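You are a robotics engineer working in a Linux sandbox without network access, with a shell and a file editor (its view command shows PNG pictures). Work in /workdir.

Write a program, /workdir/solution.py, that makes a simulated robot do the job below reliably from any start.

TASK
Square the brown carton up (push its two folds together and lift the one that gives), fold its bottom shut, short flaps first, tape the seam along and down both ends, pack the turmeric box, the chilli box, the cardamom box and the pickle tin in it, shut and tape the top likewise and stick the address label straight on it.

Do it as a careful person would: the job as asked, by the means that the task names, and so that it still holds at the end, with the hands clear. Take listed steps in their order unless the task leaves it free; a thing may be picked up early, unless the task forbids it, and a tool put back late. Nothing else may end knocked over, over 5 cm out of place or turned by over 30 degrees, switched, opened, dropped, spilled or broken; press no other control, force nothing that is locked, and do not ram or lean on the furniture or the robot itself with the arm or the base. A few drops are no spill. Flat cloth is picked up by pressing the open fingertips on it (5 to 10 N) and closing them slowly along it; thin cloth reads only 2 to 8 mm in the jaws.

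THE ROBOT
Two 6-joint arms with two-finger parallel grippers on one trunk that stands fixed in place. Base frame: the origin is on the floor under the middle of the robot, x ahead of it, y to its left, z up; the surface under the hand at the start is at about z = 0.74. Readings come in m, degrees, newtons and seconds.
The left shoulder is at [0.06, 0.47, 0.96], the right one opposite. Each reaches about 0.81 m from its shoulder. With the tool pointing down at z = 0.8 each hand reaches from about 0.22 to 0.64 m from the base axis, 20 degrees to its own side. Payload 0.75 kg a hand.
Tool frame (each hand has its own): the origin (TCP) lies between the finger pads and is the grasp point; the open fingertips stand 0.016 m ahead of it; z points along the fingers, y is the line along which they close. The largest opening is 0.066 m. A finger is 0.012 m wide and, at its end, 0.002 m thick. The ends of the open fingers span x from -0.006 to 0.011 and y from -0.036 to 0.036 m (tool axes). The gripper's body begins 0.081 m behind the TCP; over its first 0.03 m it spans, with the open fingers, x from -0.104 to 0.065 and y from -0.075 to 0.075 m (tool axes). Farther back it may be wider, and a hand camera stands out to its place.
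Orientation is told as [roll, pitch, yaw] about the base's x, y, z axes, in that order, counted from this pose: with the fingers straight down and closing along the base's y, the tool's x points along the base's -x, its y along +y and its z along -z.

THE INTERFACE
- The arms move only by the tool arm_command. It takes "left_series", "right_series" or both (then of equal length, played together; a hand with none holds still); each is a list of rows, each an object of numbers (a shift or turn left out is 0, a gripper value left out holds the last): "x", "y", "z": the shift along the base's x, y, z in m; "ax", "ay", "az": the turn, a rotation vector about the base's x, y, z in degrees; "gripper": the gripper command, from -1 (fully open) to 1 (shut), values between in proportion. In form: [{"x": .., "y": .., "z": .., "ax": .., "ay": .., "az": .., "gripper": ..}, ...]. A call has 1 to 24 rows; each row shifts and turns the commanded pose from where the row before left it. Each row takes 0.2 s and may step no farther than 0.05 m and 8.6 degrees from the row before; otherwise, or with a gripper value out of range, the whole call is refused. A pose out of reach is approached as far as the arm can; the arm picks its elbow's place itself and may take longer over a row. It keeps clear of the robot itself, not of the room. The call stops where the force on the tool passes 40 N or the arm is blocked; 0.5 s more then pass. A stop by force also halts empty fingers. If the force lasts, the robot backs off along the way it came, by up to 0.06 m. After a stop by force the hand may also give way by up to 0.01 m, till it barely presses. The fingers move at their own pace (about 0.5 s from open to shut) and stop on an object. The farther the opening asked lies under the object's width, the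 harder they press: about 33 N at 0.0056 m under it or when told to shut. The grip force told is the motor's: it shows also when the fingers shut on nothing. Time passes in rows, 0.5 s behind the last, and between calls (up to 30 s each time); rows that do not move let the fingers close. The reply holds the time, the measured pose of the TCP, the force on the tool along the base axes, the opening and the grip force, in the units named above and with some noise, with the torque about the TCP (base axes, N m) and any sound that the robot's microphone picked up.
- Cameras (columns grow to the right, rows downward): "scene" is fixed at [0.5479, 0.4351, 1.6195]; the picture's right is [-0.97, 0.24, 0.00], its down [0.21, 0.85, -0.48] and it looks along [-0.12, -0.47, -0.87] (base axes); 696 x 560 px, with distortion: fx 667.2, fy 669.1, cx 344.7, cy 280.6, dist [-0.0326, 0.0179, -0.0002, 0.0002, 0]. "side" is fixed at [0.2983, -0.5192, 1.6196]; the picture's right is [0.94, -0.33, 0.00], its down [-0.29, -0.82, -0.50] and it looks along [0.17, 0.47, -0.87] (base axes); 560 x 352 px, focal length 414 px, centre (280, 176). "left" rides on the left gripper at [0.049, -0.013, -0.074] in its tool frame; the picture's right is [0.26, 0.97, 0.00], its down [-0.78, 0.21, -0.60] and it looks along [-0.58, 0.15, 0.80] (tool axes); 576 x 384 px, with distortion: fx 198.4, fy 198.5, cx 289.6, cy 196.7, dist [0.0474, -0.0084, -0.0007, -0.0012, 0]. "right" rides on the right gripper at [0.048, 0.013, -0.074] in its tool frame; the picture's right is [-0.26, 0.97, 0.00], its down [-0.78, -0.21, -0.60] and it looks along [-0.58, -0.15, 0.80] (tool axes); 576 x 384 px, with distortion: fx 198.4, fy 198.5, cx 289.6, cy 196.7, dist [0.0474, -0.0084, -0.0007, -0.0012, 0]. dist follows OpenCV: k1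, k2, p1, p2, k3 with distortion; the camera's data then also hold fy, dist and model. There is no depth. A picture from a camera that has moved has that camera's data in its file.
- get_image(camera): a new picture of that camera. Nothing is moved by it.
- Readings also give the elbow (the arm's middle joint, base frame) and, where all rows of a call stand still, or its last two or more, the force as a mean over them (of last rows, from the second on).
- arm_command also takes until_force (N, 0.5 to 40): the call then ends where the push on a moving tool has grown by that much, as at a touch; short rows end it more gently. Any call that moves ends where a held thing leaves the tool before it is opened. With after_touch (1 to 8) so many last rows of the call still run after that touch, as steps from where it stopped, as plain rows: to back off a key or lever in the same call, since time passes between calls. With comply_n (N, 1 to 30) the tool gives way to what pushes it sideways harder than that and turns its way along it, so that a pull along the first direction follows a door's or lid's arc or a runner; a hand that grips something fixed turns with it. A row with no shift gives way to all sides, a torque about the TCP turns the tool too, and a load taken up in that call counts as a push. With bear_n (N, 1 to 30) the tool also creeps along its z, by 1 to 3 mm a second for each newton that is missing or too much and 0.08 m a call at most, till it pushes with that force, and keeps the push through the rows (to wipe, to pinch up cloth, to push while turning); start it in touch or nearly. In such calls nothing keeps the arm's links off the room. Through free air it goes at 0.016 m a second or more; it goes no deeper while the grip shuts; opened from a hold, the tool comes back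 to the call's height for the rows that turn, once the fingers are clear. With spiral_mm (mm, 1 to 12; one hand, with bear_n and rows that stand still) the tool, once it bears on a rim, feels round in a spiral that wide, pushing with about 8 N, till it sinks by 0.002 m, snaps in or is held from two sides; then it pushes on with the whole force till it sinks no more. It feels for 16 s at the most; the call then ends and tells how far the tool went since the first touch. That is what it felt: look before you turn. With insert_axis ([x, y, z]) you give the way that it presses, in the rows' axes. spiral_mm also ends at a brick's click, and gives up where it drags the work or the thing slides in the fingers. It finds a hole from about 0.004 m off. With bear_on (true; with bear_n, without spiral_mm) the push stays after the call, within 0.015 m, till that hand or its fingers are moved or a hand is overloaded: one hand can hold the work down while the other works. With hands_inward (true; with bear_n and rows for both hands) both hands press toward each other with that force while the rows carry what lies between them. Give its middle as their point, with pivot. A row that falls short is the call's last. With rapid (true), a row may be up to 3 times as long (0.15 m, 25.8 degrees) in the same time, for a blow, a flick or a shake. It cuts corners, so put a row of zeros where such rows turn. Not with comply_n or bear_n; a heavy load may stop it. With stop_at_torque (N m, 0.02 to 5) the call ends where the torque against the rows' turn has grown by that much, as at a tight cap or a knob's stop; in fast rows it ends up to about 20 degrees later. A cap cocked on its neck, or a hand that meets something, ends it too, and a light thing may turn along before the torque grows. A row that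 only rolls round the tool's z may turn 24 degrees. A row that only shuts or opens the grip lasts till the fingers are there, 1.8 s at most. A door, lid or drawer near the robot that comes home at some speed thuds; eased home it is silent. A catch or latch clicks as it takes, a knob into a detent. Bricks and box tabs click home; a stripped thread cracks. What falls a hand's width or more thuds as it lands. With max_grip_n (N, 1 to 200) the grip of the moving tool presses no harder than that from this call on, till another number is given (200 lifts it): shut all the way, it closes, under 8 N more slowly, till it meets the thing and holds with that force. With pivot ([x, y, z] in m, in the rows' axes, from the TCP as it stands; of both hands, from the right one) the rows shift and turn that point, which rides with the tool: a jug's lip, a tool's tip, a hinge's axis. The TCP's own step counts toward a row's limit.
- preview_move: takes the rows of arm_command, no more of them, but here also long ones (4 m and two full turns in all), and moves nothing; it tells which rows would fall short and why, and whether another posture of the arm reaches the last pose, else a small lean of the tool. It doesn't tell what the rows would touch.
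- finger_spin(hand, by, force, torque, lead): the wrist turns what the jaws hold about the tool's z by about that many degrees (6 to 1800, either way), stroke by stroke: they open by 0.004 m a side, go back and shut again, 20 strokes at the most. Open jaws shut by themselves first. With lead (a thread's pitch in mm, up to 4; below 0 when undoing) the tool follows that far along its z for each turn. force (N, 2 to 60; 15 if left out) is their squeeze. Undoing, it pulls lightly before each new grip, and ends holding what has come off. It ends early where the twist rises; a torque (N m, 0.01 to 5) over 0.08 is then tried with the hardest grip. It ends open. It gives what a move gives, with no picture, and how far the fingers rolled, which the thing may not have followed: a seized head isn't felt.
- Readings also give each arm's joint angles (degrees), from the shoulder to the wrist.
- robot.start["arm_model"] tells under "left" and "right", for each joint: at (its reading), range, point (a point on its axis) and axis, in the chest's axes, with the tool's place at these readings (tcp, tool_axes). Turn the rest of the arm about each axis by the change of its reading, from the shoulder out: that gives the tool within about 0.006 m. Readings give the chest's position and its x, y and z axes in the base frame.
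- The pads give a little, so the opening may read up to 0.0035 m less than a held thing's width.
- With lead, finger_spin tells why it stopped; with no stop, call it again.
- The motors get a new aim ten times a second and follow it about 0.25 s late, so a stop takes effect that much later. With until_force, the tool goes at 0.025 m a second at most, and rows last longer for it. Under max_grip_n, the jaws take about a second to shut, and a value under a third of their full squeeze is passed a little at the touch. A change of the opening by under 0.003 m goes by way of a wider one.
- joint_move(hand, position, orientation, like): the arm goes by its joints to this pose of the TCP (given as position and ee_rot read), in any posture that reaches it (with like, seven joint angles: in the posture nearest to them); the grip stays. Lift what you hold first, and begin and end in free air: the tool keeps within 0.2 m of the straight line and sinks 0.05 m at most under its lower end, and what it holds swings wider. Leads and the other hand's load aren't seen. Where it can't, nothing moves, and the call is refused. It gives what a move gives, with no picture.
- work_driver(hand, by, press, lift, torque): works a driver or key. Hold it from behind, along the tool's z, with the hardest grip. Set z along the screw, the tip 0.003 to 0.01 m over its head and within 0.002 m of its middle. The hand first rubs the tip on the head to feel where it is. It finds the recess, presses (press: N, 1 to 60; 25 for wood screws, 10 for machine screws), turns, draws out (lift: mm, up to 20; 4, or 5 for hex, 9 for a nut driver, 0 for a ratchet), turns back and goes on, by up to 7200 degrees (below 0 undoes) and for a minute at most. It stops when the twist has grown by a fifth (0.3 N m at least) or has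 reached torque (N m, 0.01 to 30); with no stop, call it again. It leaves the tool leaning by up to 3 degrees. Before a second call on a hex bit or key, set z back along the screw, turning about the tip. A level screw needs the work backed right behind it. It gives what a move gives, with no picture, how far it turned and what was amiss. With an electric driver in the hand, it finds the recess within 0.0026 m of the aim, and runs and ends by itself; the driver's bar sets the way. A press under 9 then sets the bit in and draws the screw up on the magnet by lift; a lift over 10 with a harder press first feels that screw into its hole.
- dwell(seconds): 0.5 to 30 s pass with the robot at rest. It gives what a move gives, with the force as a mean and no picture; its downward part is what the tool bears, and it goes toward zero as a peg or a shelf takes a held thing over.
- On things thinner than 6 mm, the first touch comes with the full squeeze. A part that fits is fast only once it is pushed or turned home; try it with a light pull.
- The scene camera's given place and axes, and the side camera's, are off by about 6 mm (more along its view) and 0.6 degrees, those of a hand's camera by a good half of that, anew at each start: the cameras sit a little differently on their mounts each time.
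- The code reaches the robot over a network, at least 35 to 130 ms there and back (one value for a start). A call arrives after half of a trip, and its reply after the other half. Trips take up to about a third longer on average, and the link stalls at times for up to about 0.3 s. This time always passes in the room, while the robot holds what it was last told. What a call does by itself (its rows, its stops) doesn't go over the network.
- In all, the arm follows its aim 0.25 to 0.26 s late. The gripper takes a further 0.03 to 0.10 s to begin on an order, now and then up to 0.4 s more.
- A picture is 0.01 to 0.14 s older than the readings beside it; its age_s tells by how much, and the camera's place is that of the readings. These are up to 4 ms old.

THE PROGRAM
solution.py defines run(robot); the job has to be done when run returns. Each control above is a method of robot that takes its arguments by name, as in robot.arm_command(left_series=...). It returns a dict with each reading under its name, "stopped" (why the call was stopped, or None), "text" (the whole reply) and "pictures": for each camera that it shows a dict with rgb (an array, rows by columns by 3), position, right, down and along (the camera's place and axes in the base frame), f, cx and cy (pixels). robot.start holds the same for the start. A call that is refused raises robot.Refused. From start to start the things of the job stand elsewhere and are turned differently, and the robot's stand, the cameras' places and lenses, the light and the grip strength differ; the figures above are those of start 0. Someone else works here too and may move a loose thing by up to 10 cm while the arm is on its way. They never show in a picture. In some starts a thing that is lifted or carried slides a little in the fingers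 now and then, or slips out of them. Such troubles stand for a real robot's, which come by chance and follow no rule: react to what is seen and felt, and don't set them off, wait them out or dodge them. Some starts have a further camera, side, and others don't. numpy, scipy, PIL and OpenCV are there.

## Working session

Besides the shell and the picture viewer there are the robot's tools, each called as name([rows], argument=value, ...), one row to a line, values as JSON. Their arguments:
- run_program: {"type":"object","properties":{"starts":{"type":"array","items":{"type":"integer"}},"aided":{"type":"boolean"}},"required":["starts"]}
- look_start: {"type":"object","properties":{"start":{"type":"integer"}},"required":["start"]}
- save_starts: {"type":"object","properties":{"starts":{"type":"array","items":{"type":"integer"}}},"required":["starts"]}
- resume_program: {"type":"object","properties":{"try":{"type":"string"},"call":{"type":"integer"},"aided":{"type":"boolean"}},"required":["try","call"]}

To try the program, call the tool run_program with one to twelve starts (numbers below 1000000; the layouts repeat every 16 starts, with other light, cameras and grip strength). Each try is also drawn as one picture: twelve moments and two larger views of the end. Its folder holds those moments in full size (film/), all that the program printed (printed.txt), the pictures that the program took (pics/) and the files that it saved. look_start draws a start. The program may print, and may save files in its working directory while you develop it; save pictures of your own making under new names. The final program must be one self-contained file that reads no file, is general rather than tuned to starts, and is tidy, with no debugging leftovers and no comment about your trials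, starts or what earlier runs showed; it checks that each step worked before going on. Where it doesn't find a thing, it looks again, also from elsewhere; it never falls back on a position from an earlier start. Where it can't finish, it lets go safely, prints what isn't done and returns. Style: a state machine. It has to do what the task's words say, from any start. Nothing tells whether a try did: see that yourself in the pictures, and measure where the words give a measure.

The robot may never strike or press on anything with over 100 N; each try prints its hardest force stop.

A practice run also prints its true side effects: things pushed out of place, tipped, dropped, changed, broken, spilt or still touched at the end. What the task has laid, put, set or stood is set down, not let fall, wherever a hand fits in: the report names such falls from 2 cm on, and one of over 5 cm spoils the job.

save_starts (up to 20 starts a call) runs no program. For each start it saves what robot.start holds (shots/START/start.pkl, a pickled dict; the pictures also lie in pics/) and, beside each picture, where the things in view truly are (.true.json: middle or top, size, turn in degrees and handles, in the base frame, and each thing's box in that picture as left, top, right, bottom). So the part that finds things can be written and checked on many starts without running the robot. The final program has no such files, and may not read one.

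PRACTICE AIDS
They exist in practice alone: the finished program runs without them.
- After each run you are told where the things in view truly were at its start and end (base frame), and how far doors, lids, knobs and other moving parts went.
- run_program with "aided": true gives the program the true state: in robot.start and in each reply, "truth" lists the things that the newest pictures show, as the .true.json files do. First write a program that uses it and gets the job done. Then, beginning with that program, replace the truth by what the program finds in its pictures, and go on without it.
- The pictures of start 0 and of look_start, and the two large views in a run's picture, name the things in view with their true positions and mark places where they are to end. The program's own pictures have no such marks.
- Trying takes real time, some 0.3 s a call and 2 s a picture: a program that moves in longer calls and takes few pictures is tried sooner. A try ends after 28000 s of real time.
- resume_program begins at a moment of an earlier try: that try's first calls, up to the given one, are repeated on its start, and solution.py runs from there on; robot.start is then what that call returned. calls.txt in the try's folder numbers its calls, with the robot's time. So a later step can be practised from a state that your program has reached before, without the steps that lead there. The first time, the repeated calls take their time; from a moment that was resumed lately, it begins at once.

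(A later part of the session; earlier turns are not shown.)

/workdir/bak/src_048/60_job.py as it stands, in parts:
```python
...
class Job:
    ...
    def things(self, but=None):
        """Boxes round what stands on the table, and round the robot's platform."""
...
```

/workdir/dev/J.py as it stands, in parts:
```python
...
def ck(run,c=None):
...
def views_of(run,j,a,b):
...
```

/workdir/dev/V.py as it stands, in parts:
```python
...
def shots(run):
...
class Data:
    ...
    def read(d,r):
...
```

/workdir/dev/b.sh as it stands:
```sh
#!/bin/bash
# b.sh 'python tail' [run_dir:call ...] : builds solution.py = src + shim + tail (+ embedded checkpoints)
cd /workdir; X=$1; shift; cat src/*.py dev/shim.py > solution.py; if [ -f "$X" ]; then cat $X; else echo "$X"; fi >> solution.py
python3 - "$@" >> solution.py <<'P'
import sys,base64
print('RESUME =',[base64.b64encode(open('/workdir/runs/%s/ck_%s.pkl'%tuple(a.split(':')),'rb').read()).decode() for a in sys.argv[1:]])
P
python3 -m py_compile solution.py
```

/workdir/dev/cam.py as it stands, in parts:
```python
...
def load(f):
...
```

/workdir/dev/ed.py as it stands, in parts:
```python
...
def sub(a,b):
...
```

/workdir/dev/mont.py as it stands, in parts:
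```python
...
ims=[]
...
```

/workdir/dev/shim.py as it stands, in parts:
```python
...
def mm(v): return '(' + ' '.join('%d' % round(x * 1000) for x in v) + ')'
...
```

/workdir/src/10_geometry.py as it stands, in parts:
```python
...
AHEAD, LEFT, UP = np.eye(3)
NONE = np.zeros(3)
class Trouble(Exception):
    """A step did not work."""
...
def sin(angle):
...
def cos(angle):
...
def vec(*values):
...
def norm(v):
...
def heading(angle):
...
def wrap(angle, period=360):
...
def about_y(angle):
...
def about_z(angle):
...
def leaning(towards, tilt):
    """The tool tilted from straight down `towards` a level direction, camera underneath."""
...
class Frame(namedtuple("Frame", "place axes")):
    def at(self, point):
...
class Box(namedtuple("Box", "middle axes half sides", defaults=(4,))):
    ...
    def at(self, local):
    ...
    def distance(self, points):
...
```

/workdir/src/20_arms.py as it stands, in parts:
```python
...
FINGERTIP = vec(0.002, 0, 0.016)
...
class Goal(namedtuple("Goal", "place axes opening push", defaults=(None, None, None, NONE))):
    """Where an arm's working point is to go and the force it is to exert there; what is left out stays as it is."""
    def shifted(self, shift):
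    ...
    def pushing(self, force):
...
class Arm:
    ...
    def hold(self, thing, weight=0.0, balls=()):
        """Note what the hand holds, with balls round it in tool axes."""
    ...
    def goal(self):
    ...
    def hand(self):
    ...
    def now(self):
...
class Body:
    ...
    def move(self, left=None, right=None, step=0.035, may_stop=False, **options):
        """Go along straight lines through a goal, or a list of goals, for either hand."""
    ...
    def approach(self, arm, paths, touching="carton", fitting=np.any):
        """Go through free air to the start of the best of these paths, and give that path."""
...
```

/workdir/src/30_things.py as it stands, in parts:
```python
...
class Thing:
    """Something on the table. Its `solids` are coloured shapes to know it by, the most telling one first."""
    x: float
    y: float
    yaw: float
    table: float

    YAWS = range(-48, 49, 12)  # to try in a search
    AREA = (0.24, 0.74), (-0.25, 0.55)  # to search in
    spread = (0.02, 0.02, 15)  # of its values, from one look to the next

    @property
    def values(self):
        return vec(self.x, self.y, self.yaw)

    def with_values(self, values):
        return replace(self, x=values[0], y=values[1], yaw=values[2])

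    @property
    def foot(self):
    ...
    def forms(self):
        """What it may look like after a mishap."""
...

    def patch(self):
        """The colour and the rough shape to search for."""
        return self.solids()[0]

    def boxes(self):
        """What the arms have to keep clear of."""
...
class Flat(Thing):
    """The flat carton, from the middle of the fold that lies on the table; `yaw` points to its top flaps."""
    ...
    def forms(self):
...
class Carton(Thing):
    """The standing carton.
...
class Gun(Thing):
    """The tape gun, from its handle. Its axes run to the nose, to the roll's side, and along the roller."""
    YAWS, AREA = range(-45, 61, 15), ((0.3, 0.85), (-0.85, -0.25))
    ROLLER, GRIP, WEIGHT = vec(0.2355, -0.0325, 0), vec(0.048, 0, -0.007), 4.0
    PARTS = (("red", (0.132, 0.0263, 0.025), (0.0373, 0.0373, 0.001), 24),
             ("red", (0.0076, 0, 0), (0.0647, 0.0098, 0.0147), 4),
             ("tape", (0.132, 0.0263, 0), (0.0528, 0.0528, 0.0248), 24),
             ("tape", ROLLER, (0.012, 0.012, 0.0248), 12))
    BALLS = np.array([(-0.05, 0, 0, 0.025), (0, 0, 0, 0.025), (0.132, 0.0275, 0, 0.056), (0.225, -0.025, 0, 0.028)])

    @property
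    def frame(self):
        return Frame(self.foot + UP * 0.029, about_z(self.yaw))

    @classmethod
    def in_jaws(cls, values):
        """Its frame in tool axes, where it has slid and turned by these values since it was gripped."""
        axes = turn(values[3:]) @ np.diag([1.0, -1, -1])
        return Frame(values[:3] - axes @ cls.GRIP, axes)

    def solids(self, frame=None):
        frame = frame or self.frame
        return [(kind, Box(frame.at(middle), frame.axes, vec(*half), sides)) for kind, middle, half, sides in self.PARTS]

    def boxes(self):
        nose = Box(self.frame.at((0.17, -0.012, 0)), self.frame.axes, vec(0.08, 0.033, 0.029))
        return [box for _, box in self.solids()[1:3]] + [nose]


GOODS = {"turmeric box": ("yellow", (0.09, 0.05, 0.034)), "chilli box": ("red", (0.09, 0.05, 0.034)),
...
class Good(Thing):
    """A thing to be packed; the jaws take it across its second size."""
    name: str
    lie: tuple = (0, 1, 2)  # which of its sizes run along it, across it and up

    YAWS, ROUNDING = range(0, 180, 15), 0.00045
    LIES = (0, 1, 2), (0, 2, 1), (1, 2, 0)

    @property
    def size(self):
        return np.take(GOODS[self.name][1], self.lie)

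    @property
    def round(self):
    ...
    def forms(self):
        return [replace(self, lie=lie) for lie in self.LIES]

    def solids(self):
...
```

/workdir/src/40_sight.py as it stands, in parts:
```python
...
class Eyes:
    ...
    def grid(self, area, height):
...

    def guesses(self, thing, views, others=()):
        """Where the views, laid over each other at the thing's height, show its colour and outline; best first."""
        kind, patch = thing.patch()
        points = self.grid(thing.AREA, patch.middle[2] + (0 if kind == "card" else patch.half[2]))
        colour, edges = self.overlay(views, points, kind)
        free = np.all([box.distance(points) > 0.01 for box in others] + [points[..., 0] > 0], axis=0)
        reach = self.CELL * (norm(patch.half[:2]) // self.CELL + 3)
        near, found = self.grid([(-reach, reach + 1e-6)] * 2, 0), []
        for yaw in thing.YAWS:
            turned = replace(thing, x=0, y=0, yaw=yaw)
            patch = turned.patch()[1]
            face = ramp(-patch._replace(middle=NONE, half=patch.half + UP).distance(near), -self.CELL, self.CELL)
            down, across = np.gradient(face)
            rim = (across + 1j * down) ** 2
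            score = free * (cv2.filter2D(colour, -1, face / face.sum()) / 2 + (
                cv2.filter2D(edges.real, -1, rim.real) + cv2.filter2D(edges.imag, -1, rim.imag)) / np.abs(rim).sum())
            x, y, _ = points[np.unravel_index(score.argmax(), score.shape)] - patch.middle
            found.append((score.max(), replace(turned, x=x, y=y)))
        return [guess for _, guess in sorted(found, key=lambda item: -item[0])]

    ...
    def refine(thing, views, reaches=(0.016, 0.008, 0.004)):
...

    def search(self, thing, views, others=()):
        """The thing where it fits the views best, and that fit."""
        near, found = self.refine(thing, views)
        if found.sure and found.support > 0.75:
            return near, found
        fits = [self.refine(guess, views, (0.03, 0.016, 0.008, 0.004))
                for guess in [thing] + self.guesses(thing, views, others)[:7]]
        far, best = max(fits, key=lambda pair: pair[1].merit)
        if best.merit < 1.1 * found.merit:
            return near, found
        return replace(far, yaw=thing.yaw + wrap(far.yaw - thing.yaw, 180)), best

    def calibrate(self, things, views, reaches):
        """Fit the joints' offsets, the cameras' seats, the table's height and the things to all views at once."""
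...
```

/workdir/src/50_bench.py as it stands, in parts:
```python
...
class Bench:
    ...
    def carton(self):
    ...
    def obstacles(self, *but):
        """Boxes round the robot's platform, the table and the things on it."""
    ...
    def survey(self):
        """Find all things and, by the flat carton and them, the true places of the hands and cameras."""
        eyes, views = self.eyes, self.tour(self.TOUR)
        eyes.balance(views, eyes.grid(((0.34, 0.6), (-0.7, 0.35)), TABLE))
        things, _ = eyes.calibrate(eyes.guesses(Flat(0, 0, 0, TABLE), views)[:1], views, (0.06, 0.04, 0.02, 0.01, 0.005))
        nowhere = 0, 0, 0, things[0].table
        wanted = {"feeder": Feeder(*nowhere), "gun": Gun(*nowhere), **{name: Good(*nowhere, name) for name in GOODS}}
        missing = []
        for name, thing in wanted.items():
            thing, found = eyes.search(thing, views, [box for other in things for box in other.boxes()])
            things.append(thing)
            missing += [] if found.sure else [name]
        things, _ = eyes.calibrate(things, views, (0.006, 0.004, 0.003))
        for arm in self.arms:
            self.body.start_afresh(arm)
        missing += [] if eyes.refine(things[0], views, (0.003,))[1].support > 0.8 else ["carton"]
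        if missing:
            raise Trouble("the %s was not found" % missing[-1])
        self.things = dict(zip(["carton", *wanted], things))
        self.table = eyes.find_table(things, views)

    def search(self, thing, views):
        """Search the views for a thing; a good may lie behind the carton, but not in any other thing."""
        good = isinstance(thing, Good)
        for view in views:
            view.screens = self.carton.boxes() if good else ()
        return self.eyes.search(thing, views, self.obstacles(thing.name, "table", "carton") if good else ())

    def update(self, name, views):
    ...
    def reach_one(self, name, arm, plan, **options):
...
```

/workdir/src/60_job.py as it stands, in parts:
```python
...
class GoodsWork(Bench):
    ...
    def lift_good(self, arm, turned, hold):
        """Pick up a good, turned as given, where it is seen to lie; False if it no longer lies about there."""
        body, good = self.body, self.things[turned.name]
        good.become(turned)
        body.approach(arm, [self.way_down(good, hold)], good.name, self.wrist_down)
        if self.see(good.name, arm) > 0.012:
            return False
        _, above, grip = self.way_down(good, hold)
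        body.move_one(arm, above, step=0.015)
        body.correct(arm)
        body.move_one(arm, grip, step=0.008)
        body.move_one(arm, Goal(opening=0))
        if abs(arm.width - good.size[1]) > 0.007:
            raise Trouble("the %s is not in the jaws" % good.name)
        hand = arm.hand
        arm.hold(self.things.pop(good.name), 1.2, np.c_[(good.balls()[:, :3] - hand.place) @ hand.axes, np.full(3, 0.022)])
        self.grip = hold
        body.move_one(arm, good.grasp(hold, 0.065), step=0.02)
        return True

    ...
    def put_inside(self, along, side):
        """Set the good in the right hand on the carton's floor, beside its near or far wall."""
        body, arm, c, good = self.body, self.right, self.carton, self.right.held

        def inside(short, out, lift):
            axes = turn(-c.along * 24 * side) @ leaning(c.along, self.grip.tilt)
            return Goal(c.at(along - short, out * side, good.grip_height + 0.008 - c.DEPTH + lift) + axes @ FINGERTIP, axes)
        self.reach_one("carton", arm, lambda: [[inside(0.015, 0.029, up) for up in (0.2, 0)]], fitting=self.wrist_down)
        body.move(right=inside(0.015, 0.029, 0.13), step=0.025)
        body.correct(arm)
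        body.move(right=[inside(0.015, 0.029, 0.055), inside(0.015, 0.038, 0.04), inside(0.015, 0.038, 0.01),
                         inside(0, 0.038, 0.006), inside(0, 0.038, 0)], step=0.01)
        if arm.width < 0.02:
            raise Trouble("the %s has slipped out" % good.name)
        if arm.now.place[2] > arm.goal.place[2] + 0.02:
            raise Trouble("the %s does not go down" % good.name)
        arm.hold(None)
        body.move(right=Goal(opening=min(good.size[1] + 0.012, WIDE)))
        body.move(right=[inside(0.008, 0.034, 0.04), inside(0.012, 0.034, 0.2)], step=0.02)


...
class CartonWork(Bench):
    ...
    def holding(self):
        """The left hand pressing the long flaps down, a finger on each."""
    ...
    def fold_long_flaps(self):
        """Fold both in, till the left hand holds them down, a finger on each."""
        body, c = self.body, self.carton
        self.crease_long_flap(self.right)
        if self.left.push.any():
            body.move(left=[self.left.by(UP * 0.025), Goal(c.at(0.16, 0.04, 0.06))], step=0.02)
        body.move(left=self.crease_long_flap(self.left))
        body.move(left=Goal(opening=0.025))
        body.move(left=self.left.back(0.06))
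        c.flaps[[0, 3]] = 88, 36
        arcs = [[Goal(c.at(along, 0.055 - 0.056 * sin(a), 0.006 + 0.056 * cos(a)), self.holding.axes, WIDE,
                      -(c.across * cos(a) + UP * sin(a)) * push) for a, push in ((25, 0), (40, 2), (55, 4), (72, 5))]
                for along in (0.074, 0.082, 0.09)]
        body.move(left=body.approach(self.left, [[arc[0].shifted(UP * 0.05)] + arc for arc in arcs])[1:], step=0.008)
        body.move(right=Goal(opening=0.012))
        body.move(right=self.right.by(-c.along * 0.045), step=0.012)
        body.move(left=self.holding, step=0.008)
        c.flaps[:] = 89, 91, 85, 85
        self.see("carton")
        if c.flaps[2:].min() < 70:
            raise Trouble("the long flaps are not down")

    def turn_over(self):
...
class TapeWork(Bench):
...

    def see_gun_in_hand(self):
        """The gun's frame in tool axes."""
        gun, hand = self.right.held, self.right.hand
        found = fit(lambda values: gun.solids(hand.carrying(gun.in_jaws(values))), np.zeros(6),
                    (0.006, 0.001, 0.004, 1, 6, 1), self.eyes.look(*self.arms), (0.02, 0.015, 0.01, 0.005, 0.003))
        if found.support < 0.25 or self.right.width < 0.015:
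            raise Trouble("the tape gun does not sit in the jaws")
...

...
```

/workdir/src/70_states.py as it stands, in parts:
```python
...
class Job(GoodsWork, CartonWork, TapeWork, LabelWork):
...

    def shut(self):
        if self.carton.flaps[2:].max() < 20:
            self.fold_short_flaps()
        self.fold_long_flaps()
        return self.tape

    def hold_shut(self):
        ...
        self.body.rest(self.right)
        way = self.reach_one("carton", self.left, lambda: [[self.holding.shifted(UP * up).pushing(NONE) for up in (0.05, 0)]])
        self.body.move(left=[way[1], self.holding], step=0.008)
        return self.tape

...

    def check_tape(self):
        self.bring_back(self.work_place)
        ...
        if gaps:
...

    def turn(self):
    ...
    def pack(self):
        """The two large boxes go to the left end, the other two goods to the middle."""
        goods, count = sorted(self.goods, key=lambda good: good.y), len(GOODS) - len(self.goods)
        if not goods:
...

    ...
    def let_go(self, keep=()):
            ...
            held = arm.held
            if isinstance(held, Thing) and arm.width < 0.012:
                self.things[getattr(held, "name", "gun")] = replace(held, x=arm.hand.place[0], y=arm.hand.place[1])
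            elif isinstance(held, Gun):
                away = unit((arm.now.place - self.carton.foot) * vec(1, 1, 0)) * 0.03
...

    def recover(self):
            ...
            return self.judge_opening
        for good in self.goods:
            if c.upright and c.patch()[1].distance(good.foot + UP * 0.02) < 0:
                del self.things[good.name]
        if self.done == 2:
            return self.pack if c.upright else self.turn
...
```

resume_program(try="060_start15", call=194, aided=true)

```text
start 15: the program ran to its end; ended at 315 s after 3 calls; force stops 0; side effects: none; picture: runs/061_start15/film.png
truly, at the start (base frame, m): brown carton middle [0.403, -0.124, 0.742], turned -78.0 degrees; turmeric box middle [0.382, 0.075, 0.757], turned 25.0 degrees; brown carton inside top [0.359, -0.133, 0.828], turned -78.0 degrees; chilli box middle [0.39, 0.241, 0.757], turned -168.0 degrees; cardamom box middle [0.561, 0.114, 0.755], turned 73.0 degrees; pickle tin middle [0.496, 0.277, 0.761], turned -88.0 degrees; address label middle [0.593, 0.254, 0.815], turned -94.0 degrees; brown carton left bottom flap middle [0.308, -0.108, 0.749], turned to 0.0 degrees (shut 90.0, open 0.0); brown carton left wall middle [0.396, -0.09, 0.749], turned to 2.0 degrees (shut 90.0, open 0.0); brown carton front bottom flap middle [0.311, -0.143, 0.742], turned to 0.0 degrees (shut 90.0, open 0.0); brown carton left top flap middle [0.484, -0.072, 0.749], turned to 0.0 degrees (shut 90.0, open 0.0); brown carton front top flap middle [0.495, -0.106, 0.742], turned to 0.0 degrees (shut 90.0, open 0.0); brown carton back bottom flap middle [0.345, -0.31, 0.752], turned to 0.0 degrees (shut 90.0, open 0.0); brown carton back wall middle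 [0.437, -0.291, 0.752], turned to 178.0 degrees (shut 90.0, open 0.0); brown carton back top flap middle [0.529, -0.272, 0.752], turned to 0.0 degrees (shut 90.0, open 0.0)
truly, at the end (base frame, m): brown carton middle [0.349, -0.237, 0.876], turned -60.0 degrees; turmeric box middle [0.368, 0.089, 0.757], turned 21.0 degrees; brown carton inside top [0.424, -0.193, 0.921], turned -60.0 degrees; chilli box middle [0.39, 0.241, 0.757], turned -168.0 degrees; cardamom box middle [0.561, 0.114, 0.755], turned 73.0 degrees; pickle tin middle [0.496, 0.277, 0.761], turned -88.0 degrees; address label middle [0.593, 0.254, 0.815], turned -94.0 degrees; red tape gun middle [0.523, -0.635, 0.82], turned 100.0 degrees; brown carton front bottom flap middle [0.387, -0.215, 0.927], turned to 90.2 degrees (shut 90.0, open 0.0); brown carton back bottom flap middle [0.464, -0.175, 0.927], turned to 90.3 degrees (shut 90.0, open 0.0)
truly, parts that move: brown carton left bottom flap turns from 90 (shut) to 0 (open) degrees: 0 at the start, 0 to 94.6 on the way, 90 at the end; brown carton left wall turns from 90 (shut) to 0 (open) degrees: 2 at the start, 2 to 135 on the way, 88.6 at the end; brown carton front bottom flap turns from 90 (shut) to 0 (open) degrees: 0 at the start, 0 to 90.3 on the way, 90.2 at the end; brown carton left top flap turns from 90 (shut) to 0 (open) degrees: 0 at the start, 0 to 0 on the way, 0 at the end; brown carton front top flap turns from 90 (shut) to 0 (open) degrees: 0 at the start, -0.3 to 1.5 on the way, 0.1 at the end; brown carton back bottom flap turns from 90 (shut) to 0 (open) degrees: 0 at the start, 0 to 90.3 on the way, 90.3 at the end; brown carton back wall turns from 90 (shut) to 0 (open) degrees: 178 at the start, 45 to 178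 on the way, 91.4 at the end; brown carton back top flap turns from 90 (shut) to 0 (open) degrees: 0 at the start, 0 to 1.7 on the way, 1.3 at the end
start 313.9 0.0199 33.5 [-0.9, -14.0, 0.0, 110.8, -79.8, -16.9, 84.6] [-1.2, -0.2, -3.4] None None
jm 315.3 0.0 23.1 [-0.9, -13.7, 0.0, 111.0, -79.2, 10.0, 83.9] [0.8, -0.3, 2.2] thud None
```

```bash
cd /workdir; ls runs/061_start15/pics; ls runs/060_start15/pics | grep right | sed -n 14,30p | tr '\n' ' '; python3 - <<'E'
import pickle,cv2,numpy as np,glob
f=open('/workdir/runs/060_start15/shots.pkl','rb'); ims=[]
while True:
    try: s=pickle.load(f)
    except EOFError: break
    if s['camera']=='right' and 160<s['call']<168: ims.append(cv2.imdecode(s['pic']['rgb'],1)[...,::-1])
ims+=[cv2.imread(p) for p in sorted(glob.glob('/workdir/runs/061_start15/pics/*right*.png'))][-2:-1]
cv2.imwrite('/workdir/v/a.png',np.hstack(ims))
E
```

```text
228_right.json
228_right.png
230_right.json
230_right.png
032_right.png 035_right.json 035_right.png 042_right.json 042_right.png 046_right.json 046_right.png 061_right.json 061_right.png 077_right.json 077_right.png 090_right.json 090_right.png 100_right.json 100_right.png 110_right.json 110_right.png 
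```

View /workdir/v/a.png

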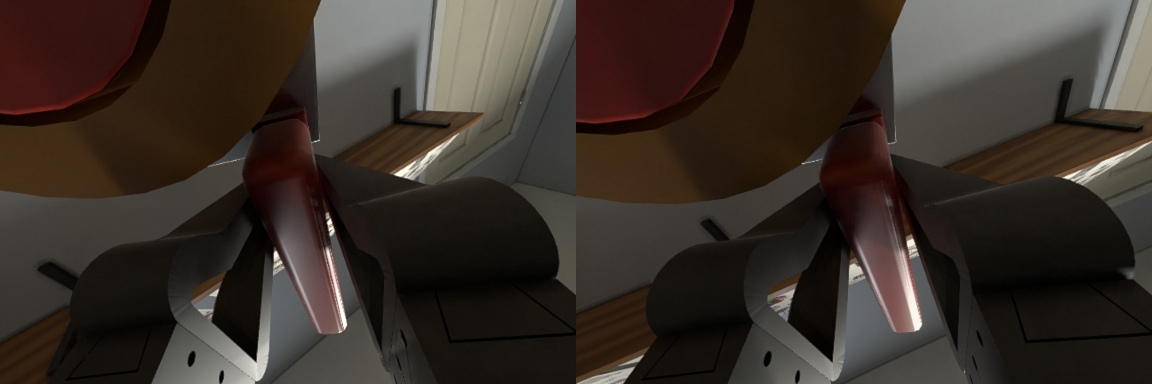

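```bash
cd /workdir; dev/b.sh "STOP = lambda j,n,k: False" >/dev/null 2>&1; cat > /tmp/t.py <<'E'
exec(open('/workdir/dev/J.py').read())
run='060_start35'
for c in (292,316,369,393,421,445):
    j=ck(run,c); print(c,{n:mm(t.foot[:2]) for n,t in j.things.items() if n in GOODS})
for a,b in ((292,316),(369,393),(421,445)):
    j=ck(run,a); V=views_of(run,j,a,b)
    if 'pickle tin' not in j.things: continue
    t=j.things['pickle tin']
    for f in t.forms():
        for v in V: v.screens=j.carton.boxes()
        n,fn=j.eyes.refine(f,V); s,fs=j.search(f,V); print(a,f.lie,'near',mm(n.foot[:2]),'%.2f %d'%(fn.support,fn.count),fn.sure,'| best',mm(s.foot[:2]),'%.2f %d'%(fs.support,fs.count),fs.sure)
E
python3 /tmp/t.py; sed -n 300,317p runs/060_start35/log.txt | cut -c1-200
```

```text
292 {'chilli box': '(385 313)', 'pickle tin': '(625 348)', 'cardamom box': '(302 231)', 'turmeric box': '(302 371)'}
316 {'chilli box': '(418 255)', 'pickle tin': '(624 347)', 'cardamom box': '(299 232)', 'turmeric box': '(300 368)'}
369 {'pickle tin': '(624 347)', 'cardamom box': '(299 232)'}
393 {'pickle tin': '(624 347)', 'cardamom box': '(299 232)', 'turmeric box': '(302 367)'}
421 {'pickle tin': '(624 347)', 'cardamom box': '(299 232)'}
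445 {'cardamom box': '(299 232)', 'turmeric box': '(399 53)'}
292 (0, 1, 2) near (624 347) 0.64 159 True | best (624 347) 0.64 159 True
292 (0, 2, 1) near (625 352) 0.41 99 False | best (625 352) 0.41 99 False
292 (1, 2, 0) near (625 352) 0.41 96 False | best (625 352) 0.41 96 False
369 (0, 1, 2) near (624 347) 0.66 165 True | best (624 347) 0.66 165 True
369 (0, 2, 1) near (625 353) 0.41 97 False | best (625 353) 0.41 97 False
369 (1, 2, 0) near (625 352) 0.42 105 False | best (625 352) 0.42 105 False
421 (0, 1, 2) near (624 347) 0.65 162 True | best (624 347) 0.65 162 True
421 (0, 2, 1) near (625 352) 0.44 108 False | best (490 -175) 0.71 145 True
421 (1, 2, 0) near (625 352) 0.43 104 False | best (490 -176) 0.75 150 True
  see 547 carton moved 6.6 Carton (435 -188) yaw 25.0 corner 92.6 flaps [1 -1 1 0] sup 0.67 n 296 doubt (3 7) cpu 0.8  | true (510 -145 792) y-64.0 t90 bbf=90 fbf=90 lbf=89 lw=87 rbf=89
== place_carton call 547 t 866.8 cpu 125
== shut call 547 t 866.8 cpu 125
   a 550 fold_short_flaps:1599 l (375 -59 894) e(1 -1 -1) [55 33 107 -12 -34 10] 3.8s
   a 552 fold_short_flaps:1599 r (497 -319 894) e(1 -1 0) [2 38 77 42 91 -123] 1.8s
  see 556 carton moved 0.8 Carton (435 -188) yaw 24.9 corner 92.9 flaps [1 -1 1 0] sup 0.72 n 245 doubt (4 7) cpu 0.8  | true (510 -145 792) y-64.0 t90 bbf=90 fbf=90 lbf=89 lw=87 rbf=89
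   m 557 fold_short_flaps:1599 | l (413 -131 861) e(4 -1 6) F[-4 7 7] w60.0 q5=-27 T0.09 | r (464 -254 857) e(2 -8 3) F[0 -4 6] w60.1 q5=79 T0.11
   m 558 fold_short_flaps:1602 | l (437 -95 846) e(0 2 -5) F[3 -5 9] w35.3 q5=-30 T0.07
   m 559 fold_short_flaps:1604 | r (483 -286 932) e(1 2 2) F[-1 1 -4] w60.6 q5=91 T-0.08
   a 560 fold_short_flaps:1605 r (498 -291 900) e(-1 0 0) [24 18 95 -3 54 -3] 4.4s
  see 564 carton moved 7.9 Carton (440 -186) yaw 23.7 corner 92.8 flaps [95 52 -1 1] sup 0.67 n 325 doubt (3 4) cpu 0.9  | true (514 -148 792) y-65.0 t90 bbf=90 fbf=90 lbf=89 ltf=94 lw=87 rbf=89 rtf=5
   a 567 fold_short_flaps:1605 r (501 -290 897) e(-1 -1 -4) [23 18 96 -2 51 -1] 3.8s
   m 568 fold_short_flaps:1608 | r (504 -291 815) e(2 -2 5) F[1 1 7] w66.1 q5=36 T-0.02
   m 569 fold_short_flaps:1609 | r (498 -278 813) e(-3 11 3) F[-4 4 8] w34.9 q5=36 T0.18
   m 570 fold_short_flaps:1612 | r (498 -277 813) e(-4 12 3) F[1 1 0] w66.0 q5=36 T0.04
   m 571 fold_short_flaps:1613 | r (502 -326 931) e(2 -2 1) F[1 1 -4] w66.0 q5=55 T0.09
  XX Trouble('the right short flap is not creased') ['shut:1975', 'fold_short_flaps:1615']
== recover call 571 t 899.8 cpu 127
```

```bash
cd /workdir; ls runs/060_start35/film; cat dev/mont.py | head -20; python3 - <<'E'
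import pickle,cv2,numpy as np,glob
f=open('/workdir/runs/060_start35/shots.pkl','rb'); ims=[]
while True:
    try: s=pickle.load(f)
    except EOFError: break
    if s['camera'] in('right','left') and 560<s['call']<566: ims.append(cv2.imdecode(s['pic']['rgb'],1)[...,::-1]); print([(t['name'],t['centre'],t.get('yaw')) for t in s['truth'] if 'box' in t['name']])
cv2.imwrite('/workdir/v/a.png',np.hstack(ims))
E
```

```text
00_0s.png
01_65s.png
02_136s.png
03_233s.png
04_367s.png
05_471s.png
06_558s.png
07_654s.png
08_762s.png
09_818s.png
10_867s.png
11_900s.png
#!/usr/bin/env python3
"""mont.py out cols scale files...  (file[:x0,y0,x1,y1])"""
import sys,cv2,numpy as np,os
out,cols,sc=sys.argv[1],int(sys.argv[2]),float(sys.argv[3])
ims=[]
for f in sys.argv[4:]:
    crop=None
    if ':' in f: f,c=f.split(':'); crop=list(map(int,c.split(',')))
    im=cv2.imread(f)
    if crop: im=im[crop[1]:crop[3],crop[0]:crop[2]]
    im=cv2.resize(im,None,fx=sc,fy=sc,interpolation=cv2.INTER_CUBIC if sc>1 else cv2.INTER_AREA)
    g=float(os.environ.get('G',0.8))
    im=(255*(im/255.)**g).astype(np.uint8)
    cv2.putText(im,os.path.basename(f)[:-4],(4,14),0,0.5,(0,255,255),1)
    ims.append(im)
H=max(i.shape[0] for i in ims);W=max(i.shape[1] for i in ims)
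rows=(len(ims)+cols-1)//cols
M=np.zeros((rows*H,cols*W,3),np.uint8)
for k,i in enumerate(ims): M[k//cols*H:k//cols*H+i.shape[0],k%cols*W:k%cols*W+i.shape[1]]=i
cv2.imwrite(out,M); print(M.shape)
[('cardamom box', [0.4, -0.22, 0.761], 115.0)]
[('turmeric box', [0.483, -0.183, 0.763], -66.0), ('chilli box', [0.449, -0.098, 0.764], -65.0), ('cardamom box', [0.4, -0.22, 0.761], 115.0)]
```

View /workdir/v/a.png

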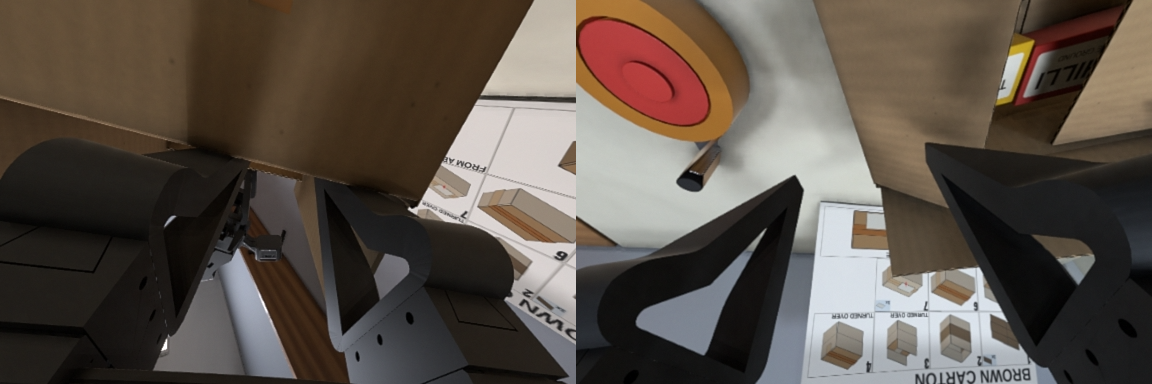

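```bash
cd /workdir; python3 - <<'E'
import pickle,cv2,numpy as np,glob
f=open('/workdir/runs/060_start15/shots.pkl','rb'); ims=[]
while True:
    try: s=pickle.load(f)
    except EOFError: break
    if s['camera'] in('right',) and (514<s['call']<519 or 152<s['call']<156) or s['camera']=='scene' and 514<s['call']<519:
        im=cv2.imdecode(s['pic']['rgb'],1)[...,::-1]; ims.append(im[:384,:576]); print([t for t in s['truth'] if 'gun' in t['name']])
cv2.imwrite('/workdir/v/a.png',np.hstack(ims))
E
sed -n 30,143p src/10_geometry.py | grep -v '^$' | head -120
```

```text
[{'name': 'red tape gun', 'centre': [0.51, -0.514, 0.769], 'size': [0.307, 0.125, 0.058], 'yaw': 4.0, 'tilt': 0, 'foot_top_z': [0.74, 0.798], 'handles': [[0.418, -0.538, 0.769]]}]
[{'name': 'red tape gun', 'centre': [0.46, -0.594, 0.767], 'size': [0.307, 0.125, 0.058], 'yaw': 97.0, 'tilt': 176, 'foot_top_z': [0.727, 0.808], 'handles': [[0.453, -0.688, 0.761]]}]
[{'name': 'red tape gun', 'centre': [0.46, -0.594, 0.767], 'size': [0.307, 0.125, 0.058], 'yaw': 97.0, 'tilt': 176, 'foot_top_z': [0.727, 0.808], 'handles': [[0.453, -0.688, 0.761]]}]
def vec(*values):
    return np.array(values, float)
def norm(v):
    return float(np.linalg.norm(v))
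def unit(v):
    return np.asarray(v, float) / norm(v)
def heading(angle):
    return vec(cos(angle), sin(angle), 0)
def bearing(v):
    return float(np.degrees(np.arctan2(v[1], v[0])))
def wrap(angle, period=360):
    return (angle + period / 2) % period - period / 2
def turn(rotvec):
    return cv2.Rodrigues(np.radians(np.asarray(rotvec, float)))[0]
def rotvec(matrix):
    return np.degrees(Rotation.from_matrix(matrix).as_rotvec())
def about_y(angle):
    c, s = cos(angle), sin(angle)
    return np.array([[c, 0, s], [0, 1, 0], [-s, 0, c]])
def about_z(angle):
    c, s = cos(angle), sin(angle)
    return np.array([[c, -s, 0], [s, c, 0], [0, 0, 1]])
def tool_axes(along, camera_side):
    """The tool pointing `along`, with its camera towards `camera_side`."""
    z = unit(along)
    x = unit(camera_side - z * (camera_side @ z))
    return np.column_stack([x, np.cross(z, x), z])
def leaning(towards, tilt):
    """The tool tilted from straight down `towards` a level direction, camera underneath."""
    return tool_axes(towards * sin(tilt) - UP * cos(tilt), -towards * cos(tilt) - UP * sin(tilt))
class Frame(namedtuple("Frame", "place axes")):
    def at(self, point):
        return self.place + self.axes @ point
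    def carrying(self, other):
        return Frame(self.at(other.place), self.axes @ other.axes)
@lru_cache(maxsize=None)
def prism(sides):
    """The edges of the unit prism: their ends, and the outward normals of the two faces that meet there."""
    faces = [heading(360 * k / sides) for k in range(sides)]
    corners = [heading(360 * (k + 0.5) / sides) / cos(180 / sides) for k in range(sides)]
    edges = [(corners[k - 1] + up, corners[k] + up, faces[k], up) for k in range(sides) for up in (UP, -UP)]
    return np.array(edges + [(corners[k - 1] - UP, corners[k - 1] + UP, faces[k - 1], faces[k]) for k in range(sides)])
class Box(namedtuple("Box", "middle axes half sides", defaults=(4,))):
    """A box, or with many sides a cylinder about its third axis."""
    def at(self, local):
        return self.middle + (local * self.half) @ self.axes.T
    def local(self, points):
        return (points - self.middle) @ self.axes / self.half
    def distance(self, points):
        beyond = np.abs((points - self.middle) @ self.axes)
        if self.sides > 4:
            beyond[..., :2] = np.linalg.norm(beyond[..., :2], axis=-1, keepdims=True) * vec(1, 0)
        beyond -= self.half
        return np.linalg.norm(np.maximum(beyond, 0), axis=-1) + np.minimum(beyond.max(axis=-1), 0)
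    def hit(self, eye, points, limit=np.inf):
        """Whether the rays from the eye through the points meet the box, within `limit` times their distance."""
        start = self.local(eye)
        way = self.local(points) - start + 1e-12
        near, far = np.sort([(-1 - start) / way, (1 - start) / way], axis=0)
        return np.maximum(near.max(axis=-1), 0) < np.minimum(far.min(axis=-1), limit)
    def outline(self, eye, spacing):
        """Local places along the outline that the eye sees, and its directions there."""
        edges = prism(self.sides)
        facing = edges[:, 2:] @ self.local(eye) > 1
        starts, ends = np.moveaxis(edges[facing[:, 0] != facing[:, 1], :2], 1, 0)
        ways = self.at(ends) - self.at(starts)
        lengths = np.linalg.norm(ways, axis=1)
        run = np.arange(spacing / 2, lengths.sum(), spacing)
        edge = np.searchsorted(np.cumsum(lengths), run)
        left = (np.cumsum(lengths)[edge] - run) / lengths[edge]
        return ends[edge] + (starts - ends)[edge] * left[:, None], ways[edge] / lengths[edge, None]
def clearance(balls, boxes):
    """The least gap between balls (rows of x, y, z, radius) and boxes."""
    return min((float((box.distance(balls[:, :3]) - balls[:, 3]).min()) for box in boxes), default=1.0)
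```

View /workdir/v/a.png

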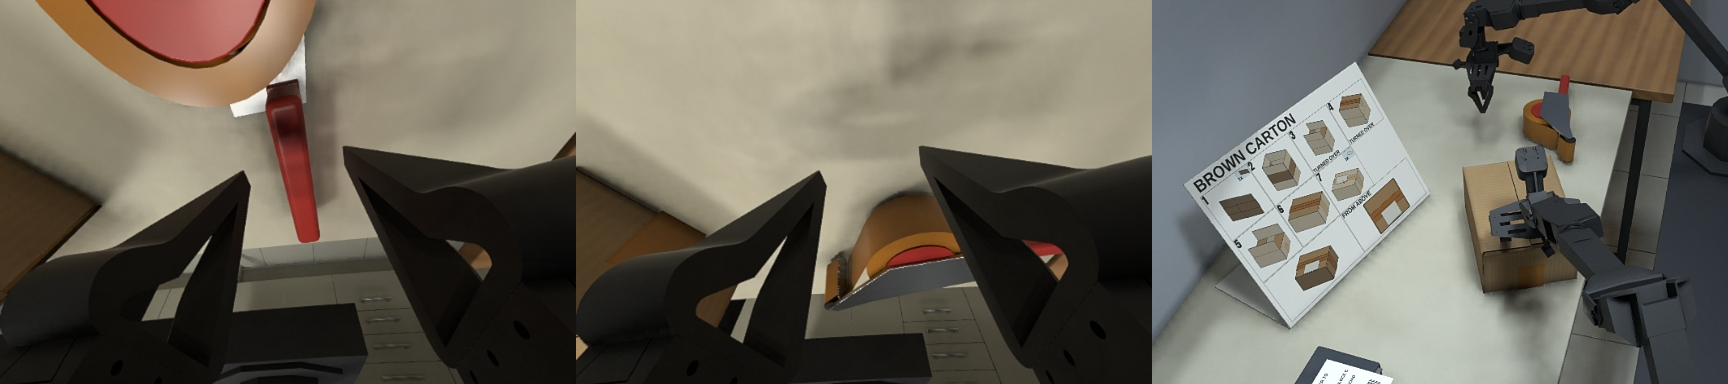

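```bash
cd /workdir; cat > /tmp/e.py <<'E'
exec(open('/workdir/dev/ed.py').read())
sub('''    AREA = (0.24, 0.74), (-0.25, 0.55)  # to search in
''','''    AREA = (0.24, 0.74), (-0.25, 0.55)  # to search in
    PERIOD = 180  # of its yaw
''')
sub('''    def patch(self):
        """The colour and the rough shape to search for."""''','''    def surroundings(self):
        """The area in which it may turn up after it has been seen."""
        return self.AREA

    def patch(self):
        """The colour and the rough shape to search for."""''')
sub('''    YAWS, AREA = range(-45, 61, 15), ((0.3, 0.85), (-0.85, -0.25))
''','''    YAWS, AREA, PERIOD = range(-45, 61, 15), ((0.3, 0.85), (-0.85, -0.25)), 360
''')
sub('''        return [box for _, box in self.solids()[1:3]] + [nose]

''','''        return [box for _, box in self.solids()[-3:-1]] + [nose]


@dataclass
class FallenGun(Gun):
    """The tape gun after it has slipped from the jaws."""
    flipped: bool = False

    YAWS, AREA = range(0, 360, 15), ((0.2, 0.9), (-0.95, -0.2))

    @property
    def frame(self):
        place, axes = super().frame
        return Frame(place - UP * 0.008, axes @ about_y(-4) @ turn(AHEAD * 180)) if self.flipped else Frame(place, axes)

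    def forms(self):
        return [replace(self, flipped=flipped) for flipped in (False, True)]

    def patch(self):
        kind, handle = self.solids()[-3]
        return kind, handle._replace(axes=about_z(self.yaw))

    def solids(self, frame=None):
        """Where it lies flipped, its side plate hides the hub."""
        return super().solids(frame)[self.flipped:]

''')
sub('''    lie: tuple = (0, 1, 2)  # which of its sizes run along it, across it and up
''','''    lie: tuple = (0, 1, 2)  # which of its sizes run along it, across it and up
    fallen: bool = False  # from the jaws
''')
sub('''        return [replace(self, lie=lie) for lie in self.LIES]
''','''        return [replace(self, lie=lie) for lie in self.LIES] if self.fallen else [self]

    def surroundings(self):
        reach = 0.3 if self.fallen else 0.17
        return [(middle - reach, middle + reach) for middle in (self.x, self.y)]
''')
sub("def guesses(self, thing, views, others=()):","def guesses(self, thing, views, area, others=()):")
sub("points = self.grid(thing.AREA, patch","points = self.grid(area, patch")
sub('''    def search(self, thing, views, others=()):''','''    def search(self, thing, views, area, others=()):''')
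sub("self.guesses(thing, views, others)[:7]","self.guesses(thing, views, area, others)[:7]")
sub("wrap(far.yaw - thing.yaw, 180)","wrap(far.yaw - thing.yaw, thing.PERIOD)")
sub("        things, _ = eyes.calibrate(eyes.guesses(Flat(0, 0, 0, TABLE), views)[:1], views, (0.06, 0.04, 0.02, 0.01, 0.005))",
"""        flat = eyes.guesses(Flat(0, 0, 0, TABLE), views, Flat.AREA)[0]
        things, _ = eyes.calibrate([flat], views, (0.06, 0.04, 0.02, 0.01, 0.005))""")
sub("eyes.search(thing, views, [box for other","eyes.search(thing, views, thing.AREA, [box for other")
sub('''        """Search the views for a thing; a good may lie behind the carton, but not in any other thing."""
        good = isinstance(thing, Good)
        for view in views:
            view.screens = self.carton.boxes() if good else ()
        return self.eyes.search(thing, views, self.obstacles(thing.name, "table", "carton") if good else ())
''','''        """Search the views for a thing. A good may lie behind the carton, but in it only if it has fallen."""
        screens, others = [], []
        if isinstance(thing, Good):
            screens = self.carton.boxes()
            others = self.obstacles(thing.name, "table", "carton") + ([] if thing.fallen else [self.carton.patch()[1]])
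        for view in views:
            view.screens = screens
        return self.eyes.search(thing, views, thing.surroundings(), others)
''')
sub('''        hand = arm.hand
        arm.hold(self.things.pop(good.name)''','''        hand, good.fallen = arm.hand, False
        arm.hold(self.things.pop(good.name)''')
sub('''inside(0, 0.038, 0.006), inside(0, 0.038, 0)], step=0.01)''','''inside(0, 0.038, 0.006), inside(0, 0.038, 0)], step=0.01, may_stop=True)''')
sub('''        if arm.now.place[2] > arm.goal.place[2] + 0.02:
''','''        if arm.now.place[2] > inside(0, 0, c.DEPTH - good.size[2] - 0.016).place[2]:
''')
sub('''    def see_gun_in_hand(self):''','''    def pick_up_fallen_gun(self):
        """Take it by the handle's end, so that it swings nose down between the jaws, and lay it down at its place."""
        body, arm, gun, home = self.body, self.right, self.things["gun"], self.gun_home
        end, length, nose = vec(-0.03, 0, 0), 0.278, heading(home.yaw)
        high = vec(0.4, -0.55, home.table + length + 0.05)

        def lifting():
            for tilt, aside in product((0, 20, -20), (0, 12, -12)):
                first = gun.foot + gun.frame.axes @ end + UP * 0.023
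                towards = heading(gun.yaw + 180 * gun.flipped + aside)
                yield [Goal(first + UP * 0.09, leaning(towards, tilt), 0.05), Goal(first), Goal(first + UP * 0.1),
                       Goal(high, leaning(towards, 0))]

        def laying(short):
            last = home.frame.at(end)
            return [Goal(last + nose * (length * (1 - cos(a)) - short * min(a / 30, 1)) + UP * (length * sin(a) + up),
                         leaning(nose, a * 0.55))
                    for a, up in [(74, 0.04)] + [(a, -0.003) for a in np.linspace(74, 0, 9)]] + [Goal(last + UP * 0.08)]
        arm.point = NONE
        path = self.reach_one("gun", arm, lifting, fitting=lambda q: q[4] > 0)
        body.move(right=path[1], step=0.012)
        body.move(right=Goal(opening=0))
        if not 0.015 < arm.width < 0.03:
            raise Trouble("the tape gun is not in the jaws")
        arm.hold(self.things.pop("gun"), gun.WEIGHT, (0, 0, 0.17, 0.06))
        body.move(right=path[2:], step=0.015)
        path = body.approach(arm, map(laying, (0, 0.04, 0.08, 0.12)), "gun", lambda q: q[4] > 0)
        body.move(right=path[1:-2], step=0.012)
        arm.hold(None)
        self.things["gun"] = FallenGun(*home.values, home.table)
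        body.move(right=path[-2], step=0.006)
        body.move(right=Goal(opening=0.05))
        body.move(right=path[-1], step=0.02)
        arm.point = FINGERTIP

    def see_gun_in_hand(self):''')
sub('''    def shut(self):
        if self.carton.flaps[2:].max() < 20:''','''    def shut(self):
        if self.carton.flaps[2:].min() > 45:
            return self.hold_shut
        if self.carton.flaps[2:].max() < 20:''')
sub('''        way = self.reach_one("carton", self.left, lambda: [[self.holding.shifted(UP * up).pushing(NONE) for up in (0.05, 0)]])
        self.body.move(left=[way[1], self.holding], step=0.008)
        return self.tape''','''        self.press_long_flaps()
        return self.tape''')
sub('''        body.move(left=self.holding, step=0.008)
        c.flaps[:] = 89, 91, 85, 85
        self.see("carton")
        if c.flaps[2:].min() < 70:
            raise Trouble("the long flaps are not down")
''','''        self.hold_long_flaps()

    def press_long_flaps(self):
        """Come down with the left hand on long flaps that have been folded before."""
        above = 0.05 + Carton.FLAP * cos(self.carton.flaps[2:].min()) / 2
        way = self.reach_one("carton", self.left,
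                             lambda: [[self.holding.shifted(UP * up).pushing(NONE) for up in (above, 0)]])
        self.body.move(left=way[1], step=0.008)
        self.hold_long_flaps()

    def hold_long_flaps(self):
        self.body.move(left=self.holding, step=0.008)
        self.carton.flaps[:] = 89, 91, 85, 85
        self.see("carton")
        if self.carton.flaps[2:].min() < 70:
            raise Trouble("the long flaps are not down")
''')
sub('''        goods, count = sorted(self.goods''','''        for good in self.goods:
            if good.fallen and self.carton.patch()[1].distance(good.foot + UP * 0.02) < 0:
                del self.things[good.name]
        goods, count = sorted(self.goods''')
sub('''        for good in self.goods:
            if c.upright and c.patch()[1].distance(good.foot + UP * 0.02) < 0:
                del self.things[good.name]
''','''        gun, home = self.things["gun"], self.gun_home
        if isinstance(gun, FallenGun) and "gun" not in lost:
            if gun.flipped or norm(gun.foot - home.foot) > 0.03 or abs(wrap(gun.yaw - home.yaw)) > 12:
                return self.fetch_gun
            self.things["gun"] = Gun(gun.x, gun.y, wrap(gun.yaw), gun.table)
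''')
sub('''            if isinstance(held, Thing) and arm.width < 0.012:
                self.things[getattr(held, "name", "gun")] = replace(held, x=arm.hand.place[0], y=arm.hand.place[1])
''','''            x, y, _ = arm.hand.place
            if isinstance(held, Good) and arm.width < 0.012:
                self.things[held.name] = replace(held, x=x, y=y, fallen=True)
            elif isinstance(held, FallenGun) or isinstance(held, Gun) and arm.width < 0.012:
                self.things["gun"] = FallenGun(x, y, 0, held.table)
''')
sub('''    def check_tape(self):''','''    def fetch_gun(self):
        self.pick_up_fallen_gun()
        return self.recover

    def check_tape(self):''')
E
python3 /tmp/e.py; grep -n "search(\|guesses(" dev/*.py | grep -v "^dev/[kex][0-9]" | cut -c1-140; dev/b.sh "STOP = lambda j,n,k: False" >/dev/null 2>&1; cat > /tmp/t.py <<'E'
exec(open('/workdir/dev/J.py').read())
run='060_start15'
for a,b in ((196,220),(518,544)):
    j=ck(run,a); V=views_of(run,j,a+1,b)
    for f in FallenGun(.56,-.5,0,j.table.height).forms():
        s,fs=j.search(f,V); print(a,f.flipped,'best',mm(s.foot[:2]),'%.1f %.2f %d'%(s.yaw,fs.support,fs.count),fs.sure)
E
python3 /tmp/t.py; cat dev/b.sh dev/dry.sh
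```

```text
dev/mock.py:6:def _search(e, thing, views, others=()):
dev/tl.py:11:            elif l.startswith('   m') and re.search(r'draw_tape|roll_|tape_',l) and '| r' in l:
dev/tl.py:12:                m=re.search(r'e\((.*?)\) F.* w(\S+) q5=\S+ T(\S+)',l); e=[int(x) for x in m[1].split()]
196 False best (455 -662) -80.7 0.20 142 False
196 True best (461 -694) 99.7 0.52 272 True
518 False best (449 -658) -83.7 0.21 142 False
518 True best (454 -689) 96.8 0.57 297 True
#!/bin/bash
# b.sh 'python tail' [run_dir:call ...] : builds solution.py = src + shim + tail (+ embedded checkpoints)
cd /workdir; X=$1; shift; cat src/*.py dev/shim.py > solution.py; if [ -f "$X" ]; then cat $X; else echo "$X"; fi >> solution.py
python3 - "$@" >> solution.py <<'P'
import sys,base64
print('RESUME =',[base64.b64encode(open('/workdir/runs/%s/ck_%s.pkl'%tuple(a.split(':')),'rb').read()).decode() for a in sys.argv[1:]])
P
python3 -m py_compile solution.py
#!/bin/bash
cd /workdir; export OMP_NUM_THREADS=1 OPENBLAS_NUM_THREADS=1; printf '%s\n' "$@" | xargs -P2 -I{} sh -c 'python3 dev/dry2.py {} 2>&1 | uniq | head -${H:-4} | sed "s/^/{}: /" | cut -c1-330'
```

```bash
cd /workdir; cat > dev/tr.py <<'E'
"""tr.py name run... : changes of a thing's true pose over the shots"""
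import pickle,sys,numpy as np
for run in sys.argv[2:]:
    f=open(f'/workdir/runs/{run}/shots.pkl','rb'); last=None; o=[]; lc=0
    while True:
        try: s=pickle.load(f)
        except EOFError: break
        for t in s['truth'] or []:
            if sys.argv[1] in t['name']:
                v=np.r_[np.array(t['centre'])*1000,t.get('yaw') or 0]
                if last is None or np.abs(v-last).max()>2.5: o.append(f"{lc}>{s['call']}:{v.round().astype(int).tolist()}".replace(' ','')); last=v
                lc=s['call']
    print(run,*o)
E
python3 dev/tr.py gun 060_start38 059_start3; grep -n "^==" runs/060_start38/log.txt | awk '{print $2,$4}' | tr '\n' ' '; sed -i 's/def _search(e, thing, views, others=())/def _search(e, thing, views, area, others=())/' dev/mock.py; cat dev/mock.py | head -40
```

```text
060_start38 0>12:[481,-470,769,9] 198>206:[511,-395,1168,180] 209>212:[557,-457,846,117] 215>260:[476,-471,769,7] 513>530:[479,-494,769,-1] 543>551:[511,-394,1168,124] 554>557:[557,-477,822,115] 560>595:[475,-485,769,6]
059_start3 0>12:[503,-467,769,21] 201>209:[513,-391,1167,161] 212>215:[545,-461,845,114] 218>264:[496,-471,769,21] 512>529:[502,-483,769,19] 542>550:[508,-392,1167,173] 553>557:[537,-463,821,111] 560>594:[498,-486,769,18] 612>621:[507,-394,1165,-172] 624>628:[539,-459,820,113] 631>665:[492,-488,769,17]
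find_things 0 make_room 42 make_room 59 make_room 73 square_up 73 judge_opening 94 stand 94 place_carton 119 shut 119 tape 191 check_tape 241 turn 251 pack 275 pack 292 pack 319 pack 336 pack 359 pack 376 pack 401 pack 418 pack 442 place_carton 442 place_carton 467 shut 467 tape 533 check_tape 588 label 598 END 649 def _survey(j):
    j.tour(j.TOUR); j.things, j.table, off = _U(open('/workdir/dev/layouts.pkl','rb')).load()[ST % 16]
    if ST >= 16: rng = np.random.default_rng(ST); off = [rng.normal(size=6) * a.OFFSET_SPREAD * .9 for a in j.arms]
    for a, o in zip(j.arms, off): a.offset = o; j.body.start_afresh(a)
Bench.survey = _survey
def _search(e, thing, views, area, others=()):
    e.last = ''; e.seen = replace(thing); return e.seen, Fit(thing.values, np.zeros(3), 1, 100)
Eyes.search = _search
fit = lambda build, start, *a, **k: Fit(np.array(start, float) + (vec(0,0,0,0,2,0) if len(start) == 6 else 0), np.zeros(3), 1, 100)
View.tint_step = lambda v, p, o: np.ones(len(p))
Arm.strain = lambda a, q: np.zeros(6)
_play = Body.play
def _play2(b, rows, **k):
    gap = 1
    for row in rows[::2]:
        m, t = [a.balls(row[a][0] if a in row else a.aim, a.width) for a in b.arms]; gap = min(gap, (np.linalg.norm(m[:, None, :3] - t[:, :3], axis=2) - m[:, 3:] - t[:, 3]).min())
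    if gap < .025: log('  near', caller().split(':')[0], int(gap * 1000))
    return _play(b, rows, **k)
Body.play = _play2
_caller = caller
def caller(): return next((f'{f.name}:{f.lineno}' for f in traceback.extract_stack()[::-1] if f.name not in ('_play2', 'caller', 'new', '_', '<lambda>', 'move', 'move_one', 'move_both', 'reach', 'reach_one', 'reach_both', '<dictcomp>', 'see', 'approach', '<listcomp>')), '')
def _play2(b, rows, **k):
    gap = 1
    for row in rows[::2]:
        qs = [row[a][0] if a in row else a.aim for a in b.arms]; R = b.right; load = R.load
        if isinstance(R.held, Gun): R.load = load[[0, 1, 3]]
        m, t = [a.balls(q, a.width) for a, q in zip(b.arms, qs)]; R.load = load; gap = min(gap, (np.linalg.norm(m[:, None, :3] - t[:, :3], axis=2) - m[:, 3:] - t[:, 3]).min())
        if isinstance(R.held, Gun): gap = min(gap, clearance(m, [R.held.solids(Frame(*R.chain(qs[1])[2:]).carrying(Gun.in_jaws(np.zeros(6))))[2][1]]))
    if gap < .025: log('  near', caller().split(':')[0], int(gap * 1000))
    return _play(b, rows, **k)
Body.play = _play2
```

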